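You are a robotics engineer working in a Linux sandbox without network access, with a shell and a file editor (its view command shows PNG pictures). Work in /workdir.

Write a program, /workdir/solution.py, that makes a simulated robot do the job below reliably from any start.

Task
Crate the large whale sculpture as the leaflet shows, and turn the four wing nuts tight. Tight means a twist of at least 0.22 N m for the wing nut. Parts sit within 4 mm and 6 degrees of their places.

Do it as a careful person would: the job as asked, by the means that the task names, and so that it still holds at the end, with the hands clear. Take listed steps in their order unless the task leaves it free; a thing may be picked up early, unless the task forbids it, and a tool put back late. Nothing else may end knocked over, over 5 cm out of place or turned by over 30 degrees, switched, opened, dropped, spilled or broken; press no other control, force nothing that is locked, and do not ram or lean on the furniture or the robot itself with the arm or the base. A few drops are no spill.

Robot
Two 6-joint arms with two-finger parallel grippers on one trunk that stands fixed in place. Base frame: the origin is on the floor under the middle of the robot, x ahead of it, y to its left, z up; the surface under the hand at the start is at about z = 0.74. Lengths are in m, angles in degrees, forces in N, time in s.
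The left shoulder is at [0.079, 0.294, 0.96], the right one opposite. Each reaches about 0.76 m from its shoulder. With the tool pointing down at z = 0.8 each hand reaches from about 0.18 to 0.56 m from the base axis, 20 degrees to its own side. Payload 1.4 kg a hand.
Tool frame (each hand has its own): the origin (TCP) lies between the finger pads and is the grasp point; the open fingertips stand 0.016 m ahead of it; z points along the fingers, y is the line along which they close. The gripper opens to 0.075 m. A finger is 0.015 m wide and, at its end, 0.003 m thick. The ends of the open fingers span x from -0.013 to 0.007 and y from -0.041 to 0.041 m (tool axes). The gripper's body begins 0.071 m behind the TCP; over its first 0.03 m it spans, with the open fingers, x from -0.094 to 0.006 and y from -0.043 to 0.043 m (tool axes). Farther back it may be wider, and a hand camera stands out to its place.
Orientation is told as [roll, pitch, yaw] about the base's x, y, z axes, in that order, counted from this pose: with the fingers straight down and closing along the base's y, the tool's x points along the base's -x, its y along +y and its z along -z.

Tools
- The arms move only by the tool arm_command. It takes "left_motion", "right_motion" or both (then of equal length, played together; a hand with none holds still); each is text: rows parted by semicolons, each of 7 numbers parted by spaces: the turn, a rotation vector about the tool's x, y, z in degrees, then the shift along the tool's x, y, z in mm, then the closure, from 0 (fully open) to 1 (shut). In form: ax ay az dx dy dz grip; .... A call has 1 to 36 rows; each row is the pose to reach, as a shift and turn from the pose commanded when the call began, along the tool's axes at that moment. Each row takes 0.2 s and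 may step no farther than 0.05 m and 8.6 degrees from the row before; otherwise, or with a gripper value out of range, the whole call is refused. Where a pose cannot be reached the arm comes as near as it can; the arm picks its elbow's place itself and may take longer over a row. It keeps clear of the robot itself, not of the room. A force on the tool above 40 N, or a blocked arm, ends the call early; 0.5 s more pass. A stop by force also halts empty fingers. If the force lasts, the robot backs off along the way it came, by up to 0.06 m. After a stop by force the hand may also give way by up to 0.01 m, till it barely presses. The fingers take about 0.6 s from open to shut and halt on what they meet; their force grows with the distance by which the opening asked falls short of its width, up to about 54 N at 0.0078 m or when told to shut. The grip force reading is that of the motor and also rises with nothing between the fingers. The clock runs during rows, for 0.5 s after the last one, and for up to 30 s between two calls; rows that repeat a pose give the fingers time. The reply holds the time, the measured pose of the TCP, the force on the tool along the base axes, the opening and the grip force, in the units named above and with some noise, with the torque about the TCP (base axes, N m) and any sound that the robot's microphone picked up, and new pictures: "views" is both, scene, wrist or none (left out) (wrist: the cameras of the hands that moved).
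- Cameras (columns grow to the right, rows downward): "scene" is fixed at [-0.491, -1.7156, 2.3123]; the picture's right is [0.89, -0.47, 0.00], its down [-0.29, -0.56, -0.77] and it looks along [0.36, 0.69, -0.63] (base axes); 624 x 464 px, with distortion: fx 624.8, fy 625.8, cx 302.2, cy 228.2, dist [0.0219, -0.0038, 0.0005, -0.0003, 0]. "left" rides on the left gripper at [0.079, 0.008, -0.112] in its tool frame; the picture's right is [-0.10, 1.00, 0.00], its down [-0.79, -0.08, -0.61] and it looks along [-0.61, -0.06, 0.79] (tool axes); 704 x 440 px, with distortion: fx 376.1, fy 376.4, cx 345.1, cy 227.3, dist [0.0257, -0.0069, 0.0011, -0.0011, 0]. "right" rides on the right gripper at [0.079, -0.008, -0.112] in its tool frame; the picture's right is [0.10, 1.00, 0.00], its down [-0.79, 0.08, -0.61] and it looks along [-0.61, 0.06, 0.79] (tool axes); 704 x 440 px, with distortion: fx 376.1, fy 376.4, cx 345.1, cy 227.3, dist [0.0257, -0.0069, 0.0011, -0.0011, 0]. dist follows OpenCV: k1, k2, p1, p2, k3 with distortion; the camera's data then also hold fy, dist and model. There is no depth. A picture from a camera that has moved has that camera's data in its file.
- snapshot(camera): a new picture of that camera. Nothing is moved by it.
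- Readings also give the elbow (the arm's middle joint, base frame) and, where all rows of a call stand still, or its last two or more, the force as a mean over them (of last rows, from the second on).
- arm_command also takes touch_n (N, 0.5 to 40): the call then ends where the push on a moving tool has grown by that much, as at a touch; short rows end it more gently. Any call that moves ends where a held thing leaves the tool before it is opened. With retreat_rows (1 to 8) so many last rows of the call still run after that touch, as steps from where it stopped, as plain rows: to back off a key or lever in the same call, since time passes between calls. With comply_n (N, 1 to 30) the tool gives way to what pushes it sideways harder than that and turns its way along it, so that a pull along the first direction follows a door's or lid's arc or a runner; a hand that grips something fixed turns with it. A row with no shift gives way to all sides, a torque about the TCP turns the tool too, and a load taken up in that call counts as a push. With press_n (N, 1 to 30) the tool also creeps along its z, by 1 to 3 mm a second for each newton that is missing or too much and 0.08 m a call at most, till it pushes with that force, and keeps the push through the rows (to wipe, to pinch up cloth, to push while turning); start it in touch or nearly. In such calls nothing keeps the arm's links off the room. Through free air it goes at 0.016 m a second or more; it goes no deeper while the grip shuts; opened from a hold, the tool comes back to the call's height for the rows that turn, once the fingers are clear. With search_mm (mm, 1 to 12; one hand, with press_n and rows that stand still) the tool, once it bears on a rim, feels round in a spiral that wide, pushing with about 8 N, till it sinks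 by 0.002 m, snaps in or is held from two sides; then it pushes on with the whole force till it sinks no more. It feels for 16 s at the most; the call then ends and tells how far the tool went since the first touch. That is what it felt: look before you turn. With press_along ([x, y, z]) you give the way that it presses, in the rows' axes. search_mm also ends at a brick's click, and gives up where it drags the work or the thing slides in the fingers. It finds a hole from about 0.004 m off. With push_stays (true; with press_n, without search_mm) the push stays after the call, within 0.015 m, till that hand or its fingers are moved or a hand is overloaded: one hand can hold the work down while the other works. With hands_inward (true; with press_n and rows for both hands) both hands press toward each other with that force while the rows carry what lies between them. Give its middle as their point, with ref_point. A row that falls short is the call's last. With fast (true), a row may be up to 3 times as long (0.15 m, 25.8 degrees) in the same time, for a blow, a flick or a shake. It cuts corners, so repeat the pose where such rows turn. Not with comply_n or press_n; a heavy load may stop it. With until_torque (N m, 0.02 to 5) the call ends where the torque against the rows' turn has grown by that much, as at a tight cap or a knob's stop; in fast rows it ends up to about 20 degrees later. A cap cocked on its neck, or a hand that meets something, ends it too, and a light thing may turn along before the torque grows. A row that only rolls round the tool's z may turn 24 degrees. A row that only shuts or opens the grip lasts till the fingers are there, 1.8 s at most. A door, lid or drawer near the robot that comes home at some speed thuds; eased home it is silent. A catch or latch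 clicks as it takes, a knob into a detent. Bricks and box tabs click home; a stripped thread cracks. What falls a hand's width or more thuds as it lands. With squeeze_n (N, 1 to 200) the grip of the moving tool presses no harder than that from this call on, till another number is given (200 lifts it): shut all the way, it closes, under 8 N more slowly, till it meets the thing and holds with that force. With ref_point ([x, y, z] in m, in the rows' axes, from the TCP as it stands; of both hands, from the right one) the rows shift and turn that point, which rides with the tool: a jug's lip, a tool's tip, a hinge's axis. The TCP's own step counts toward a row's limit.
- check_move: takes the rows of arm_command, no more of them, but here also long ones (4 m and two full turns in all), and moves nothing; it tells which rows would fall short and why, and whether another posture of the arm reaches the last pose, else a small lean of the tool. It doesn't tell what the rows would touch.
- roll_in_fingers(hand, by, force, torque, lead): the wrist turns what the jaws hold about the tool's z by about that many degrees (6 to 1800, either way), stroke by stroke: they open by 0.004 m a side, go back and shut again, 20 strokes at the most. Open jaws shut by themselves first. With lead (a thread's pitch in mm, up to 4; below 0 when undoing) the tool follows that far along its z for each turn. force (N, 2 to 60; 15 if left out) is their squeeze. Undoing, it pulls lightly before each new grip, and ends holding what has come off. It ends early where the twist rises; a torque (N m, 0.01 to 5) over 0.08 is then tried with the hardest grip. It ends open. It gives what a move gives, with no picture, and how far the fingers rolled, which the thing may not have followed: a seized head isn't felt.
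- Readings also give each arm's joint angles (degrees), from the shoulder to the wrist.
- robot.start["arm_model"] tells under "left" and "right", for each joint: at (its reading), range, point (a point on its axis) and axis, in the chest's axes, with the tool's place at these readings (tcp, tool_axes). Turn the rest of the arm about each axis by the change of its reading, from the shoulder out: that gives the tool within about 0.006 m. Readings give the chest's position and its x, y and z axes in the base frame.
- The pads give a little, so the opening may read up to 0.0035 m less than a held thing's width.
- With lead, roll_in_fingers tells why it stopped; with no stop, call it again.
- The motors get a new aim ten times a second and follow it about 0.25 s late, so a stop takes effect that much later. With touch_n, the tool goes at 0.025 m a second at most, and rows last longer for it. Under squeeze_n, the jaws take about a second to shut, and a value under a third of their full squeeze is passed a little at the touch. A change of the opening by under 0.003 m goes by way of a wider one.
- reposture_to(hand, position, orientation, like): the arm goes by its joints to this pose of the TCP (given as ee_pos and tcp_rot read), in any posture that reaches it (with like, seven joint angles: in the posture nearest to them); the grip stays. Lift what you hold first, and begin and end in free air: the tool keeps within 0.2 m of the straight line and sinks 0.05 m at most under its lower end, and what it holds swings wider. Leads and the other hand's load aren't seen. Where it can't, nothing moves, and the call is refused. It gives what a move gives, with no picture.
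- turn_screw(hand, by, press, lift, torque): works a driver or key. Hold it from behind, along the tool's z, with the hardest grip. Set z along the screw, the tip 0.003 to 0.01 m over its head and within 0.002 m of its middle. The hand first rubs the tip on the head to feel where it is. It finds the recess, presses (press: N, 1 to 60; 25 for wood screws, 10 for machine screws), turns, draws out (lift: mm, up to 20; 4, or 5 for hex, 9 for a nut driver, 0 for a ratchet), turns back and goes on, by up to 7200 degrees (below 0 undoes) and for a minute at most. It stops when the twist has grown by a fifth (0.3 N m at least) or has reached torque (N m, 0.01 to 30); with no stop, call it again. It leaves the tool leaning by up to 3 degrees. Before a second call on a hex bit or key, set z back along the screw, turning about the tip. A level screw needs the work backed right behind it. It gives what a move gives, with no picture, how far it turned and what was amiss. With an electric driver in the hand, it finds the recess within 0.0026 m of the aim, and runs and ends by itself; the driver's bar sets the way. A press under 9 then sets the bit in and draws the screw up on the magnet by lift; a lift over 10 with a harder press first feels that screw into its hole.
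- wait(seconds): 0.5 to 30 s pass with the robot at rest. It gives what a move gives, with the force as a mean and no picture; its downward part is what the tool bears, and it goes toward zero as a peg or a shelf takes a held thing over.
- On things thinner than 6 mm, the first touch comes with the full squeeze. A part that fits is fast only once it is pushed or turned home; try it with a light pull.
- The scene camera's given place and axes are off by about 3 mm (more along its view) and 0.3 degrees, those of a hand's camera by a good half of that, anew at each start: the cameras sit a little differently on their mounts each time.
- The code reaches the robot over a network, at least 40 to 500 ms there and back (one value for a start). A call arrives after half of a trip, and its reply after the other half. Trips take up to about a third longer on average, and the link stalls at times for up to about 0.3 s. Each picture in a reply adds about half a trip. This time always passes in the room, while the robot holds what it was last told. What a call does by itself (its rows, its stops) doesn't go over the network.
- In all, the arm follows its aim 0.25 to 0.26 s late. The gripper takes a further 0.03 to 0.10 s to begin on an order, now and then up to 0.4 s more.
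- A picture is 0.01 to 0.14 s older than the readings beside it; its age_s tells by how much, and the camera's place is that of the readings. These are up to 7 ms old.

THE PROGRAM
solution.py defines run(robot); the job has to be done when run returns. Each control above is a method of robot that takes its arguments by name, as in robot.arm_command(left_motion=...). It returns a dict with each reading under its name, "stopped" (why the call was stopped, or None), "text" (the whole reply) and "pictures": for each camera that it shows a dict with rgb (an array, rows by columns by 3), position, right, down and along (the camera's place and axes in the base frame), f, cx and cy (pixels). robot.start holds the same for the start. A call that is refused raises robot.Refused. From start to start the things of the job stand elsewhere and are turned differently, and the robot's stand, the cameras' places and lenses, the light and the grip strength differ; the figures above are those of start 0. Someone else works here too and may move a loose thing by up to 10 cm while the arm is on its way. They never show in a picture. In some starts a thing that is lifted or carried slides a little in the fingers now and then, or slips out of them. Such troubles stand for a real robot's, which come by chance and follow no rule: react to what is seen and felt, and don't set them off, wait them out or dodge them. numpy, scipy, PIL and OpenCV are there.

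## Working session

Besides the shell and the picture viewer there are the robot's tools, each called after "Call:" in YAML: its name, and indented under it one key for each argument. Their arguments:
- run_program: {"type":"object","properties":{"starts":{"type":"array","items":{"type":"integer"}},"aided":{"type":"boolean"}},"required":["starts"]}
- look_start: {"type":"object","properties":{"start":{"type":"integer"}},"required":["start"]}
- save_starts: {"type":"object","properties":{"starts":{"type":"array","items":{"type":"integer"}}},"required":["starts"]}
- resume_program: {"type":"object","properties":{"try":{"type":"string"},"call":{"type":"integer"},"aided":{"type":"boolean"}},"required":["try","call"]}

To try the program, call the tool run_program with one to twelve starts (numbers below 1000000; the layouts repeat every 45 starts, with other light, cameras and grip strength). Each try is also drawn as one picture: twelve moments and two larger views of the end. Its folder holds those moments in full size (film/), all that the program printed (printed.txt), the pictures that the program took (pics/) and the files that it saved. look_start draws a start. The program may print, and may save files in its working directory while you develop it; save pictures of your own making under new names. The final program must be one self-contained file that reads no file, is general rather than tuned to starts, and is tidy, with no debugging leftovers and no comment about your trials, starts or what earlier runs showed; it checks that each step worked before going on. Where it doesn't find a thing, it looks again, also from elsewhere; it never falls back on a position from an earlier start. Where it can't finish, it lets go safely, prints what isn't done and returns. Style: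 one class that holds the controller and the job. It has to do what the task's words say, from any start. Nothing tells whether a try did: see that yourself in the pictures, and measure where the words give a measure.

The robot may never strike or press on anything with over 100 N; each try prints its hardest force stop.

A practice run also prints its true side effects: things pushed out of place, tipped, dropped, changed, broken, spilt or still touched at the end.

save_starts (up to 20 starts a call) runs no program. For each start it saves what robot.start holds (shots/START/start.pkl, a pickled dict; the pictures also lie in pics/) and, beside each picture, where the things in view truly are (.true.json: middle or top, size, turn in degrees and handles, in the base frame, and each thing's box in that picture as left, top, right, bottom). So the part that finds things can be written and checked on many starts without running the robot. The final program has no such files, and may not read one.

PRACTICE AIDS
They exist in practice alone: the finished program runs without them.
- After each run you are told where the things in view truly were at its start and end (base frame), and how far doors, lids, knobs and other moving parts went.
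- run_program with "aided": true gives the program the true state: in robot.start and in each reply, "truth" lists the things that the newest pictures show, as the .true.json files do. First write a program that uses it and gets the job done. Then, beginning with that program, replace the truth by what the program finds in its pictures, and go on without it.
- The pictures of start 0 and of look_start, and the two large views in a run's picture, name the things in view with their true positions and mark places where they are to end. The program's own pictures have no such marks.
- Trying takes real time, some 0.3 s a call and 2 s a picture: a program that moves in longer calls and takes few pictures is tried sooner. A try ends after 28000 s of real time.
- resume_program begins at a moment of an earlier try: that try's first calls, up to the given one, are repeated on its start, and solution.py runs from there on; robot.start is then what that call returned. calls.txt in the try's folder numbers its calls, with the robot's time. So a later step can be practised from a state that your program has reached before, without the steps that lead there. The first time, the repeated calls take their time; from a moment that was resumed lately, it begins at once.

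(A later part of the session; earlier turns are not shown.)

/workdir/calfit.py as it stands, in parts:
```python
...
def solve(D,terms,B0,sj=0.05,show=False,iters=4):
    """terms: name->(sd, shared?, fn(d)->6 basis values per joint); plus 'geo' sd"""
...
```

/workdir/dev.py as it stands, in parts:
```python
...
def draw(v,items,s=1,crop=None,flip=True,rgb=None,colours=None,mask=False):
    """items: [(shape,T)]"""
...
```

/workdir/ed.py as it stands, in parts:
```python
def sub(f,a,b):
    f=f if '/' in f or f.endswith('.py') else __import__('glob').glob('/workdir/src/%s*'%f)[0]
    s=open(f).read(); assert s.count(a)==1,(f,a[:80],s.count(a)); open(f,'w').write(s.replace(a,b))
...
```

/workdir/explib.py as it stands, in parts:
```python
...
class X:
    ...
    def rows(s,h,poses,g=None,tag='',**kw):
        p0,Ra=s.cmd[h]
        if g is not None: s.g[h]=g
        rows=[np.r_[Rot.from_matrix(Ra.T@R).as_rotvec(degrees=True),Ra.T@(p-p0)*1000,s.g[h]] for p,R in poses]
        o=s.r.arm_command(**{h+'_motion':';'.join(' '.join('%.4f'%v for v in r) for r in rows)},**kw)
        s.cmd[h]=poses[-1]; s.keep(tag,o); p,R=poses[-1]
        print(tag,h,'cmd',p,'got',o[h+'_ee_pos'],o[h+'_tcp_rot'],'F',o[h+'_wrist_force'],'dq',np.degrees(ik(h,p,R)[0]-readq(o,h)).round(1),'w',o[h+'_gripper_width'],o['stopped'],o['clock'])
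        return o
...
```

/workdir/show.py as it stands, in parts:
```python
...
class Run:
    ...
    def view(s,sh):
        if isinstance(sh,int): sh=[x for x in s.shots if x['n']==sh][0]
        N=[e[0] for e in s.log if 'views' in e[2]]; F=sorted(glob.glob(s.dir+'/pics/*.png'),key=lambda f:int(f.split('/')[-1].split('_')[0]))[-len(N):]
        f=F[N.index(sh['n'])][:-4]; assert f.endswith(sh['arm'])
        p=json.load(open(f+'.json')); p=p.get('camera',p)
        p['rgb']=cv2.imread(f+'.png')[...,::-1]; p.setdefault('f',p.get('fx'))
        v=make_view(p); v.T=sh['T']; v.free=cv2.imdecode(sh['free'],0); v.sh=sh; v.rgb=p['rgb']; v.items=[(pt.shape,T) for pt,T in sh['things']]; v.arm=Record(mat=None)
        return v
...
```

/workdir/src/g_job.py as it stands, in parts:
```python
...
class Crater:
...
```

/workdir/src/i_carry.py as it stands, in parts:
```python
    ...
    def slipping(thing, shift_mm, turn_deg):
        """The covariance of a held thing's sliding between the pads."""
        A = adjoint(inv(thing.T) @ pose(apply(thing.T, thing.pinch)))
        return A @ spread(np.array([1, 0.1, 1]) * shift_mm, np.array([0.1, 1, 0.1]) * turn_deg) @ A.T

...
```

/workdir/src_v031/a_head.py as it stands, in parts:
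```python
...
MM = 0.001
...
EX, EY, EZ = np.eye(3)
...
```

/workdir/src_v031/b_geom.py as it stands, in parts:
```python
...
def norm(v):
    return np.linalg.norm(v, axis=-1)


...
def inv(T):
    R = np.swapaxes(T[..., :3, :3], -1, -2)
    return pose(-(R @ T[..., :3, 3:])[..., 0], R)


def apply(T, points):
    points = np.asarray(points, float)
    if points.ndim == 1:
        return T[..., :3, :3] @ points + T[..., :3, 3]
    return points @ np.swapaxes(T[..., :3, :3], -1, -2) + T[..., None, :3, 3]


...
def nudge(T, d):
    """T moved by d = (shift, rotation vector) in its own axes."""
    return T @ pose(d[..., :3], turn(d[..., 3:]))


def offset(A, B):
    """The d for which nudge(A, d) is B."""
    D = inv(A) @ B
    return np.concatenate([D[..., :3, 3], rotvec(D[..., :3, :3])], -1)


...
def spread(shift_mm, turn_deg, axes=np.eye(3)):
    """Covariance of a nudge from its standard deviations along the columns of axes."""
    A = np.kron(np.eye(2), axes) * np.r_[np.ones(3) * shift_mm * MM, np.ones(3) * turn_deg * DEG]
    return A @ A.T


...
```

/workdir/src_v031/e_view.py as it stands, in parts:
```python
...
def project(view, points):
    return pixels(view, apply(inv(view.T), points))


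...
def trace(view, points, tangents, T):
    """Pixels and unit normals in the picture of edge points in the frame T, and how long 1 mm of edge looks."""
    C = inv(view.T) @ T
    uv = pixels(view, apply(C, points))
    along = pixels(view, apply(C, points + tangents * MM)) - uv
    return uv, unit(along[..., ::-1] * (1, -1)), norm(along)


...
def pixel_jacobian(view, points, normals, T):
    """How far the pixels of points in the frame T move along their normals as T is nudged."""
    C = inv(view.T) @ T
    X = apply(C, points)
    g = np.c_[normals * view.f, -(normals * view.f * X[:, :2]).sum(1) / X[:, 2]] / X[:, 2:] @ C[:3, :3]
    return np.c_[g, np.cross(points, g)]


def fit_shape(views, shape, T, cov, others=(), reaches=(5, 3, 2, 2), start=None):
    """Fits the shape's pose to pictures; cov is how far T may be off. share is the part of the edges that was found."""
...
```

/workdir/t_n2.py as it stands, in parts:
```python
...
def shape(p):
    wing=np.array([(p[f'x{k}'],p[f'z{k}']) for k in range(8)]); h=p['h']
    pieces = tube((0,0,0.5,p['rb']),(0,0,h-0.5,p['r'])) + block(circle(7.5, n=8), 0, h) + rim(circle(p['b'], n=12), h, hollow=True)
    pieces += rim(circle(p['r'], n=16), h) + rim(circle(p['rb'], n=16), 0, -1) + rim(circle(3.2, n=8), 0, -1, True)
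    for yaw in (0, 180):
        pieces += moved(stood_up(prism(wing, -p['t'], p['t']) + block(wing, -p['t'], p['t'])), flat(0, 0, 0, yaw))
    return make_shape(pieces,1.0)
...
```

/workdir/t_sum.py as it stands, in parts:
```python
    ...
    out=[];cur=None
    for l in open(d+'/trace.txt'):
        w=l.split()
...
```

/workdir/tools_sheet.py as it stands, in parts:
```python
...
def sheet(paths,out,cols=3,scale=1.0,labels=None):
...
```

View /workdir/tmp/a.png

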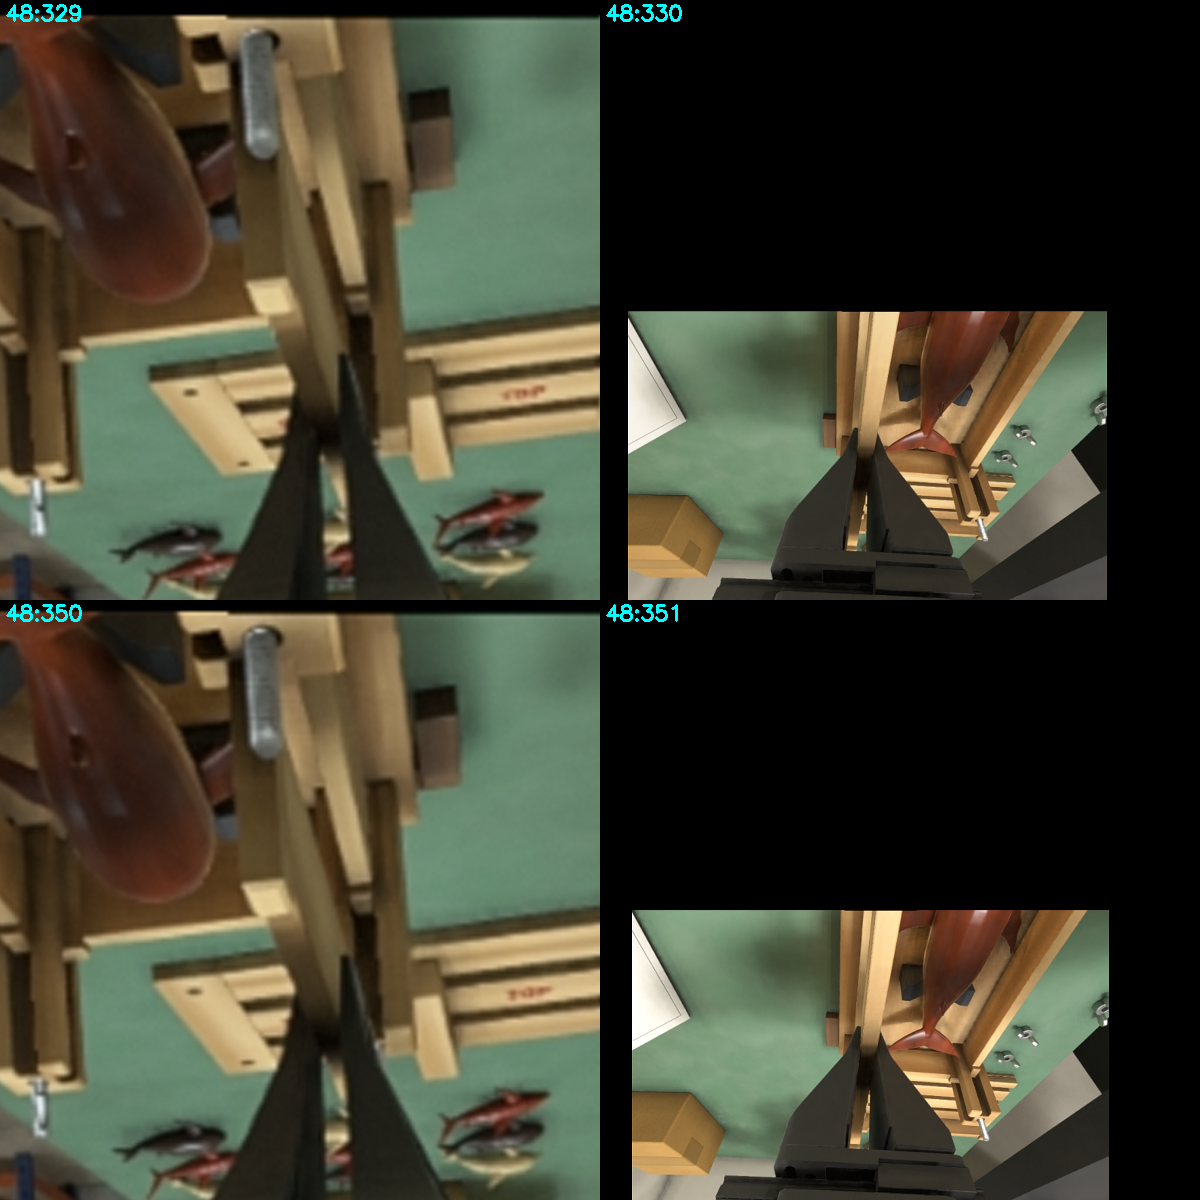

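```bash
cd /workdir && cat > t_err.py <<'E'
from show import *
from collections import defaultdict
NAMES={'cradle':'foam cradle','whale':'large whale sculpture','post':'corner post','long slat':'long slat','short slat':'short slat','lid':'crate lid','nut':'wing nut'}
def origin(R):
    P=np.array([t['centre'] for e in R.log[-150:] for t in e[3].get('truth') or [] if 'post' in t['name'] and abs(t['centre'][2]-0.808)<0.002])
    if not len(P): return None
    o=(P.min(0)+P.max(0))/2; 
    x=round((o[0]-0.0085)/0.05)*0.05+0.0085; y=round((o[1]+0.0125)/0.05)*0.05-0.0125
    s=np.sign(P[:,:2]-(x,y)); c=(P[:,:2]-s*(0.063,0.118)).mean(0)
    return np.r_[c,0.7657]
def errors(R):
    o=origin(R); L={e[0]:e for e in R.log}
    for sh in R.shots:
        e=L[sh['n']]; tools=e[4]
        for part,T in sh['things']:
            if part.name not in NAMES: continue
            m=apply(T,part.shape.middle); k=np.argmin([norm(m-t[:3,3]) for t in tools]); arm=('left','right')[k]
            if norm(m-tools[k][:3,3])>0.06 or e[3][arm+'_grip_force']<5: continue
            C=[np.array(t['centre'])-o for t in e[3].get('truth') or [] if t['name']==NAMES[part.name]]
            if not C: continue
            c=min(C,key=lambda c:norm(c-m))
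            if norm(c-m)<0.02: yield sh['n'],part.name,arm,sh['arm']==arm,m,(m-c)/MM,T,tools[k]
if __name__=='__main__':
    S=defaultdict(list)
    for d in sorted(glob.glob('runs/%s_start*'%sys.argv[1])):
        R=Run(d[5:]); rows=defaultdict(list)
        for n,name,arm,own,m,err,T,tool in errors(R):
            if abs(m[0])<0.09 and abs(m[1])<0.14 and own: rows[name,arm].append(np.r_[T[:3,:3].T@err,err[2]]); S[name].append(np.r_[tool[:3,:3].T@err,err[2]])
        print(d[-2:],' '.join('%s/%s %s'%(k[0][:2],k[1][0],np.mean(v,0)[3].round(1)) for k,v in rows.items()))
    for k,v in S.items(): print(k,len(v),'mean (tool xyz, up)',np.mean(v,0),'sd',np.std(v,0))
E
python t_err.py 034
```

```text
45 cr/l -0.1 cr/r 0.1 wh/l -1.3 po/r 0.3 po/l 0.1
46 cr/r 0.4 wh/r -1.5 po/l 0.2 po/r 0.6 lo/r -1.0
47 cr/r 0.1 wh/l -1.5 cr/l 0.3 po/l -0.2 po/r 1.2 lo/r -0.9 sh/l 0.2 sh/r -0.1 li/r 0.0
48 cr/r 0.2 wh/r -1.4 po/r 0.3 lo/r -2.4 sh/l -0.1 sh/r -0.2 li/r -0.2
49 cr/r 0.1 wh/l -2.2 cr/l 0.3 po/r 0.3 po/l 0.6 lo/l -0.5 lo/r -0.3
50 cr/r 0.4 wh/l -1.5 cr/l 0.4 po/r 0.2 po/l -0.1 lo/r -1.7 sh/l 0.9 sh/r 0.4 lo/l -0.1 li/r -0.2
52 cr/l 0.2 wh/l -2.0 po/l 1.5 po/r 0.4 lo/l -0.4 sh/l 0.1 li/r -0.4
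54 cr/l 0.3 wh/l 0.1 po/l 0.1 po/r -0.1
56 cr/r 0.1 wh/l -2.0 cr/l 0.0 po/r 0.3 lo/r -1.4 sh/l 0.1 sh/r 0.4 lo/l 0.0 li/r -0.4
59 cr/r 0.1 wh/l -1.4 cr/l 0.4 po/r 0.4 lo/r -0.3 lo/l -0.1 sh/l -0.2 li/r -0.7
60 cr/r 0.3 wh/r -1.7 po/r 0.4 lo/r -1.7 sh/l 0.2 sh/r 0.5 li/r -0.3
66 cr/r 0.8 cr/l 0.0 wh/l -2.0 po/l 0.1 po/r 0.5 lo/l -0.6 sh/l -0.1 li/r 0.1
cradle 79 mean (tool xyz, up) [ 0.12 -0.62 -0.18  0.21] sd [1.01 1.1  0.58 0.32]
whale 24 mean (tool xyz, up) [ 0.12 -0.01  1.37 -1.52] sd [2.08 1.13 0.96 0.75]
post 142 mean (tool xyz, up) [-0.12 -0.21 -0.54  0.39] sd [1.13 0.92 0.87 0.63]
long slat 160 mean (tool xyz, up) [ 0.64  0.14  1.22 -1.31] sd [2.86 0.87 1.23 1.46]
short slat 82 mean (tool xyz, up) [-0.05 -0.66  0.01  0.18] sd [1.02 0.78 1.05 0.61]
lid 25 mean (tool xyz, up) [ 0.32 -0.8   0.23 -0.27] sd [0.78 0.77 0.49 0.46]
```

```bash
cd /workdir && cat src/e_view.py
```

```text
# ---------------------------------------------------------------- pictures and the fitting of shapes to them

def make_view(picture):
    """A picture with its lens; T is to hold the camera's pose and free is 0 where the robot is in the way."""
    rgb = np.ascontiguousarray(picture["rgb"])
    free = np.zeros(rgb.shape[:2], np.uint8)
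    free[3:-3, 3:-3] = 1
    return Record(f=np.array([picture["f"], picture.get("fy", picture["f"])]), c=np.array([picture["cx"], picture["cy"]]),
                  dist=np.array(picture.get("dist", np.zeros(5)), float), free=free, slopes={}, T=np.eye(4),
                  smooth=cv2.GaussianBlur(rgb.astype(np.float32), (0, 0), 0.7))


def pixels(view, points):
    """Pixels of points given in the camera's frame."""
    z = np.maximum(points[..., 2], 1e-3)
    x, y = np.clip(points[..., 0] / z, -1.6, 1.6), np.clip(points[..., 1] / z, -1.6, 1.6)
    k1, k2, p1, p2, k3 = view.dist
    r2 = x * x + y * y
    k = 1 + r2 * (k1 + r2 * (k2 + r2 * k3))
    return np.stack([x * k + 2 * p1 * x * y + p2 * (r2 + 2 * x * x),
                     y * k + p1 * (r2 + 2 * y * y) + 2 * p2 * x * y], -1) * view.f + view.c


def project(view, points):
    return pixels(view, apply(inv(view.T), points))


def cells(view, uv):
    """Row and column of the nearest pixel, which is on the border for all that lies outside."""
    h, w = view.free.shape
    return np.clip(uv[..., 1] + 0.5, 0, h - 1).astype(int), np.clip(uv[..., 0] + 0.5, 0, w - 1).astype(int)


def sample(image, uv):
    """The image's values between its pixels; uv has two leading axes."""
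    return cv2.remap(image, uv.astype(np.float32), None, cv2.INTER_LINEAR)


def silhouette(view, bodies, grow=0):
    """The mask of the convex hulls of some sets of points."""
    mask = np.zeros_like(view.free)
    for corners in bodies:
        corners = apply(inv(view.T), corners)
        if (corners[:, 2] > 0.015).all():
            cv2.fillConvexPoly(mask, cv2.convexHull(pixels(view, corners).round().astype(np.int32)), 1)
    return cv2.dilate(mask, cv2.getStructuringElement(cv2.MORPH_ELLIPSE, (2 * grow + 1, 2 * grow + 1)))


def visible_edges(view, shape, T, others=()):
    """The points and tangents, in the shape's frame, of the edges that neither it nor others [(shape, pose)] hide."""
    points, tangents, keep = outline(shape, apply(inv(T), view.T[:3, 3]))
    keep = keep & (view.free[cells(view, project(view, apply(T, points)))] > 0)
    points, tangents = points[keep], tangents[keep]
    for other, P in [(shape, T), *others]:
        keep = ~hidden(other, apply(inv(P), view.T[:3, 3]), apply(inv(P) @ T, points))
        points, tangents = points[keep], tangents[keep]
    return points, tangents


def trace(view, points, tangents, T):
    """Pixels and unit normals in the picture of edge points in the frame T, and how long 1 mm of edge looks."""
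    C = inv(view.T) @ T
    uv = pixels(view, apply(C, points))
    along = pixels(view, apply(C, points + tangents * MM)) - uv
    return uv, unit(along[..., ::-1] * (1, -1)), norm(along)


def slope_map(view, blur):
    """Edge strength from 0 to 255 for eight directions, each widened by blur pixels."""
    if blur not in view.slopes:
        image = np.sqrt(view.smooth + 4)
        gx, gy = (cv2.Sobel(image, -1, *d, scale=1 / 8) for d in ((1, 0), (0, 1)))
        xx, xy, yy = (cv2.transform(a * b, np.ones((1, 3))) for a, b in ((gx, gx), (gx, gy), (gy, gy)))
        size = np.sqrt((xx - yy) ** 2 + 4 * xy ** 2) + 1e-9
        strength = 255 * size / (size + 0.04) * view.free
        kernel = cv2.getStructuringElement(cv2.MORPH_ELLIPSE, (2 * blur - 1, 2 * blur - 1))
        maps = []
        for a in np.arange(8) * np.pi / 4:
            match = np.maximum(((xx - yy) * float(np.cos(a)) + 2 * xy * float(np.sin(a))) / size, 0) ** 2
            match = cv2.dilate((match * match * strength).astype(np.uint8), kernel)
            maps.append(cv2.GaussianBlur(match, (0, 0), 0.3 + 0.6 * blur))
        view.slopes[blur] = np.stack(maps)
    return view.slopes[blur]


def edge_support(view, shape, tries, blur, mask=None, most=120):
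    """For each pose in tries, the summed strength of the shape's edges and their number, as parts of all its edges."""
    every = max(1, (len(shape.edges) + len(shape.tubes)) // most)
    mask, strength, number = view.free if mask is None else mask, [], []
    for T in np.array_split(tries, 1 + len(tries) // 1000):
        points, tangents, facing = outline(shape, apply(inv(T), view.T[:3, 3]), every)
        uv, normals, _ = trace(view, points, tangents, T)
        direction = np.round(np.arctan2(normals[..., 1], normals[..., 0]) * 8 / np.pi).astype(int) % 8
        row, column = cells(view, uv)
        seen = facing & (mask[row, column] > 0)
        total = np.maximum(facing.sum(1), 1)
        strength.append((slope_map(view, blur)[direction, row, column] * seen).sum(1) / 255 / total)
        number.append(seen.sum(1) / total)
    return np.concatenate(strength), np.concatenate(number)


def climb(score, T, cov, blurs, count=250):
    """Random search round T, from coarse to fine, for the pose with the best score(tries, blur)."""
    rng, best = np.random.default_rng(0), 0.0
    for blur in blurs:
        steps = rng.standard_normal((count, 6)) @ np.linalg.cholesky(cov + 1e-14 * np.eye(6)).T
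        steps[0] = 0
        scores = score(nudge(T, steps), blur)
        elite = steps[np.argsort(-scores)[:count // 12]]
        T, best, cov = nudge(T, elite[0]), scores.max(), 0.6 * np.cov(elite.T) + 0.12 * cov
    return T, best


def nearest_edges(view, uv, normals, reach):
    """For each pixel, the offset along its normal of the most fitting edge, and that edge's weight."""
    steps = np.arange(-reach - 1.5, reach + 1.6, 0.5)
    line = uv[:, None] + normals[:, None] * steps[:, None]
    side = normals[:, None, ::-1] * (1, -1)
    profile = sum(sample(view.smooth, line + k * side) for k in (-1.2, 0, 1.2)) / 3
    slope = norm(profile[:, 2:] - profile[:, :-2])
    strength = slope[:, 1:-1] * 10 / np.sqrt(profile[:, 2:-2].mean(2) + 10)
    peak = (slope[:, 1:-1] >= slope[:, :-2]) & (slope[:, 1:-1] > slope[:, 2:])
    weight = peak * view.free[cells(view, line[:, 2:-2])] * strength ** 2 / (strength ** 2 + 36)
    best, k = (weight * np.exp(-(steps[2:-2] / reach) ** 2)).argmax(1), np.arange(len(uv))
    a, b, c = slope[k, best], slope[k, best + 1], slope[k, best + 2]
    return steps[best + 2] + 0.25 * (a - c) / np.minimum(a - 2 * b + c, -1e-6) * peak[k, best], weight[k, best]


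def pixel_jacobian(view, points, normals, T):
    """How far the pixels of points in the frame T move along their normals as T is nudged."""
    C = inv(view.T) @ T
    X = apply(C, points)
    g = np.c_[normals * view.f, -(normals * view.f * X[:, :2]).sum(1) / X[:, 2]] / X[:, 2:] @ C[:3, :3]
    return np.c_[g, np.cross(points, g)]


def fit_shape(views, shape, T, cov, others=(), reaches=(5, 3, 2, 2), start=None):
    """Fits the shape's pose to pictures; cov is how far T may be off. share is the part of the edges that was found."""
    prior, now = np.linalg.inv(cov), T if start is None else start
    for reach in reaches:
        matches = []
        for view in views:
            points, tangents = visible_edges(view, shape, now, others)
            if len(points) >= 6:
                uv, normals, length = trace(view, points, tangents, now)
                gap, weight = nearest_edges(view, uv, normals, reach)
                size = np.minimum(length * shape.pitch / 4, 1)
                matches.append((view, points, normals, uv + normals * gap[:, None], weight, size))
        if not matches:
            return Record(T=T, info=np.zeros((6, 6)), share=0.0, seen=0.0)
        weight, size = (np.concatenate([m[k] for m in matches]) for k in (4, 5))
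        for _ in range(4):
            miss = np.concatenate([((found - project(v, apply(now, p))) * n).sum(1) for v, p, n, found, *_ in matches])
            J = np.vstack([pixel_jacobian(v, p, n, now) for v, p, n, *_ in matches])
            w = size * weight / (1 + (miss / (0.3 * reach)) ** 2) ** 2
            info = J.T @ (J * w[:, None])
            now = nudge(now, np.linalg.solve(info + prior, J.T @ (w * miss) - prior @ offset(T, now)))
    good = (np.abs(miss) < 1.2) * np.minimum(weight * 2, 1)
    return Record(T=now, info=info, share=(good * size).sum() / size.sum(), seen=size.sum())


def tints(view):
    """Red and blue against green, as logarithms, and the brightness."""
    image = np.log(cv2.GaussianBlur(view.smooth, (0, 0), 1.0) + 6)
    return image[..., 0] - image[..., 1], image[..., 2] - image[..., 1], image[..., 1]
```

```bash
cd /workdir && cat ed.py && python - <<'E'
from ed import *
sub('e_','''        for _ in range(4):
            miss = np.concatenate([((found - project(v, apply(now, p))) * n).sum(1) for v, p, n, found, *_ in matches])
            J = np.vstack([pixel_jacobian(v, p, n, now) for v, p, n, *_ in matches])
            w = size * weight / (1 + (miss / (0.3 * reach)) ** 2) ** 2
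            info = J.T @ (J * w[:, None])
            now = nudge(now, np.linalg.solve(info + prior, J.T @ (w * miss) - prior @ offset(T, now)))
''','''        outward = (np.vstack([m[1] for m in matches]) - shape.middle) / shape.half
        for _ in range(4):
            miss = np.concatenate([((found - project(v, apply(now, p))) * n).sum(1) for v, p, n, found, *_ in matches])
            J = np.vstack([pixel_jacobian(v, p, n, now) for v, p, n, *_ in matches])
            J = np.c_[J, miss, J[:, :3] * outward * SWELL]
            A = J.T @ (J * (size * weight / (1 + (miss / (0.3 * reach)) ** 2) ** 2)[:, None])
            A = A[:7, :7] - A[:7, 7:] @ np.linalg.solve(A[7:, 7:] + np.eye(3), A[7:, :7])
            info = A[:6, :6]
            now = nudge(now, np.linalg.solve(info + prior, A[:6, 6] - prior @ offset(T, now)))
''')
sub('e_','''def make_view(picture):''','''SWELL = 0.25 * MM           # how far a thing's rounded edges may seem to lie inside or outside its model


def make_view(picture):''')
E
cat > t_mini.py <<'E'
from t_err import *
import harness as H
H.SWELL=float(sys.argv[2])*MM+1e-9
for nm in sys.argv[3].split(','):
  allerr=[]
  for d in sorted(glob.glob('runs/%s_start*'%sys.argv[1])):
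    R=Run(d[5:]); L={e[0]:e for e in R.log}; S={s['n']:s for s in R.shots}; last=-99; out=[]
    for n,name,arm,own,m,err,T,tool in errors(R):
        if not name.startswith(nm): continue
        sh=S[n]; k=[i for i,(p,P) in enumerate(sh['things']) if P is T][0]; part=sh['things'][k][0]
        if n-last>7 or (k,arm)!=kk:
            G=inv(tool)@sh['prior'][k]; th=Record(T=G,pinch=apply(inv(G),EZ*0.005)); P=spread(0.4,0.6)+Crater.slipping(th,0.6,1.0); cnt=0
        last=n; kk=(k,arm); th.T=G
        v=R.view(n); others=[(p.shape,X) for i,(p,X) in enumerate(sh['things']) if i!=k]
        if own: P=P+Crater.slipping(th,*((1.5,3) if cnt==1 else (0.5,1))); cnt+=1
        Sg=P+spread(0.08,0.03)+(0 if own else spread(0.4,0.15))
        fit=H.fit_shape([v],part.shape,tool@G,Sg,others,(3,2,2),T)
        if fit.share>0.6 and fit.seen>10:
            info=fit.info*min(1,(100/fit.seen)**.5)*fit.share**6; K=P@np.linalg.inv(Sg)
            G=nudge(G,K@offset(tool@G,fit.T)); P=P-K@(Sg-np.linalg.inv(np.linalg.inv(Sg)+info))@K.T
        if own and abs(m[0])<0.09 and abs(m[1])<0.14:
            new=(apply(tool@G,part.shape.middle)-m)/MM+err; allerr.append(np.r_[T[:3,:3].T@err,T[:3,:3].T@new])
  A=np.array(allerr); print(nm,len(A),'mean',A.mean(0),'rms',np.sqrt((A**2).mean(0)))
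E
(python t_mini.py 034 0 long,short & python t_mini.py 034 0.25 long,short | sed 's/^/S /'; wait)
```

```text
def sub(f,a,b):
    f=f if '/' in f or f.endswith('.py') else __import__('glob').glob('/workdir/src/%s*'%f)[0]
    s=open(f).read(); assert s.count(a)==1,(f,a[:80],s.count(a)); open(f,'w').write(s.replace(a,b))
def cut(f,start,end,new):
    f=f if '/' in f or f.endswith('.py') else __import__('glob').glob('/workdir/src/%s*'%f)[0]
    s=open(f).read(); assert s.count(start)==1,(start,s.count(start)); i=s.index(start); j=s.index(end,i+len(start)) if end else len(s); open(f,'w').write(s[:i]+new+s[j:])
long 160 mean [-0.56  0.13 -1.32  0.03  0.02 -1.06] rms [2.78 0.88 1.97 1.79 1.03 2.7 ]
short 82 mean [ 0.3  -0.33 -0.22  0.49 -0.16 -0.5 ] rms [1.07 1.02 1.   1.41 1.1  1.48]
S long 160 mean [-0.56  0.13 -1.32  0.07  0.02 -0.6 ] rms [2.78 0.88 1.97 1.77 1.03 2.99]
S short 82 mean [ 0.3  -0.33 -0.22  0.48 -0.11 -0.53] rms [1.07 1.02 1.   1.53 1.11 1.4 ]
```

```bash
cd /workdir && python - <<'E'
from t_err import *
for r,a,b in (('034_start48',304,331),('034_start60',247,268),('034_start47',345,365),('034_start48',402,418)):
    R=Run(r); tr={}
    for l in open(R.dir+'/trace.txt'):
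        if 'long slat' in l and ('track' in l or 'search' in l): tr.setdefault(int(l[1:].split()[0]),[]).append(l.split(']',1)[1].strip().replace('long slat','').replace('track','')[:90])
    for n,name,arm,own,m,err,T,tool in errors(R):
        if a<=n<=b: print(r[-2:],n,'own' if own else 'hlp','err',(T[:3,:3].T@err).round(1),tr.get(n,''))
E
```

```text
48 316 own err [-0.1 -0.5 -0.9] [' right  ok share 1.00 seen 38 sur 0 [ 0.24  0.02 -0.28 -0.04 -0.49  0.05]']
48 316 own err [ 0.8 -0.9 -0.2] [' right  ok share 1.00 seen 38 sur 0 [ 0.24  0.02 -0.28 -0.04 -0.49  0.05]']
48 319 hlp err [-1.8 -0.8 -2.7] 
48 320 own err [-9.8  1.8 -3.8] [' left  ok share 0.91 seen 61 sur 24 [-5.89 -1.29 -1.26 -0.6  -0.43 -0.92]', ' right  ok share 1.00 seen 41 sur 18 [-2.26  0.08  0.46 -0.36  0.55  0.74]']
48 322 hlp err [-7.9  0.8 -3.2] 
48 323 own err [-9.7  0.2 -2.6] [' left  ok share 0.92 seen 59 sur 13 [-0.82  1.02  0.17  0.78  0.91  0.22]', ' right  ok share 1.00 seen 40 sur 1 [-0.42  0.06 -0.42 -0.03 -0.09  0.02]']
48 326 hlp err [-11.2   0.1  -3.3] 
48 327 own err [-9.4  0.7 -3.3] [' left  ok share 0.88 seen 69 sur 19 [ 1.81  1.25  0.2   0.34 -0.19  0.24]', ' right  ok share 0.97 seen 39 sur 0 [ 0.11  0.02 -0.2   0.01 -0.11 -0.04]']
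48 329 hlp err [-7.5 -0.2 -3.3] 
48 330 own err [-8.1 -0.5 -3. ] [' left  ok share 0.93 seen 51 sur 0 [-0.12 -0.01  0.3  -0.1  -0.01 -0.04]', ' right  ok share 0.97 seen 38 sur 0 [ 0.13  0.02 -0.25  0.02 -0.11 -0.07]']
60 258 own err [-0.5  0.2 -1.8] [' right  ok share 0.94 seen 34 sur 8 [-2.36  0.01  2.2   0.04  4.91  0.3 ]']
60 258 own err [-2.6  0.7 -2.2] [' right  ok share 0.94 seen 34 sur 8 [-2.36  0.01  2.2   0.04  4.91  0.3 ]']
60 258 own err [-1.1  0.6 -1.3] [' right  ok share 0.94 seen 34 sur 8 [-2.36  0.01  2.2   0.04  4.91  0.3 ]']
60 260 own err [-1.3 -0.9 -2.9] [' right  ok share 1.00 seen 35 sur 4 [ 2.02  0.14 -1.75 -0.15 -3.99 -0.27]']
60 262 own err [-0.3 -1.3 -3.5] [' right  ok share 0.97 seen 34 sur 0 [ 0.21 -0.02 -0.28  0.02 -0.42 -0.11]']
60 265 own err [-0.8 -0.7 -3. ] [' right  ok share 1.00 seen 33 sur 0 [ 0.16  0.01 -0.01 -0.01 -0.31 -0.02]']
60 267 own err [-0.4 -0.8 -3.7] [' right  ok share 0.94 seen 34 sur 0 [ 0.14 -0.02 -0.14  0.02 -0.27 -0.05]']
47 358 own err [ 0.5 -1.2  7.9] [' right  NO share 0.60 seen 40 sur 27 [0. 0. 0. 0. 0. 0.]', 'search  False [0. 0. 0. 0. 0. 0.]']
47 362 own err [-0.3 -1.3  2.5] [' right  ok share 0.96 seen 45 sur 15 [ 2.32 -0.38 -6.47  0.36 -4.7  -0.83]']
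47 364 own err [-0.3 -1.3  1.9] [' right  ok share 0.97 seen 44 sur 0 [-0.01  0.02 -0.36 -0.04  0.09 -0.07]']
48 413 own err [ 1.3 -0.7 -0.9] [' right  ok share 0.96 seen 44 sur 0 [ 0.28  0.02 -0.46 -0.05 -0.63  0.03]']
48 415 own err [-1.  -0.3 -1.9] [' right  ok share 0.97 seen 43 sur 0 [-0.05  0.02 -0.14 -0.    0.15 -0.04]']
48 417 own err [ 0.1 -0.7 -2.4] [' right  ok share 0.96 seen 41 sur 10 [-1.36  0.09 -0.3  -0.05  3.05 -0.1 ]']
```

```bash
cd /workdir && python - <<'E'
from show import *
ims=[];names=[]
for r,ns in (('034_start60',[258,260]),('034_start47',[358,362])):
    R=Run(r)
    for n in ns:
        v=R.view(n); it=[(p.shape,T) for p,T in v.sh['things'] if p.name=='long slat']
        ims.append(draw(v,it,2,[270,0,430,440],rgb=v.rgb,mask=False)); names.append(r[-2:]+':%d'%n)
sheet(ims,'/workdir/tmp/a.png',4,1,names)
E
```

```text
(no output)
```

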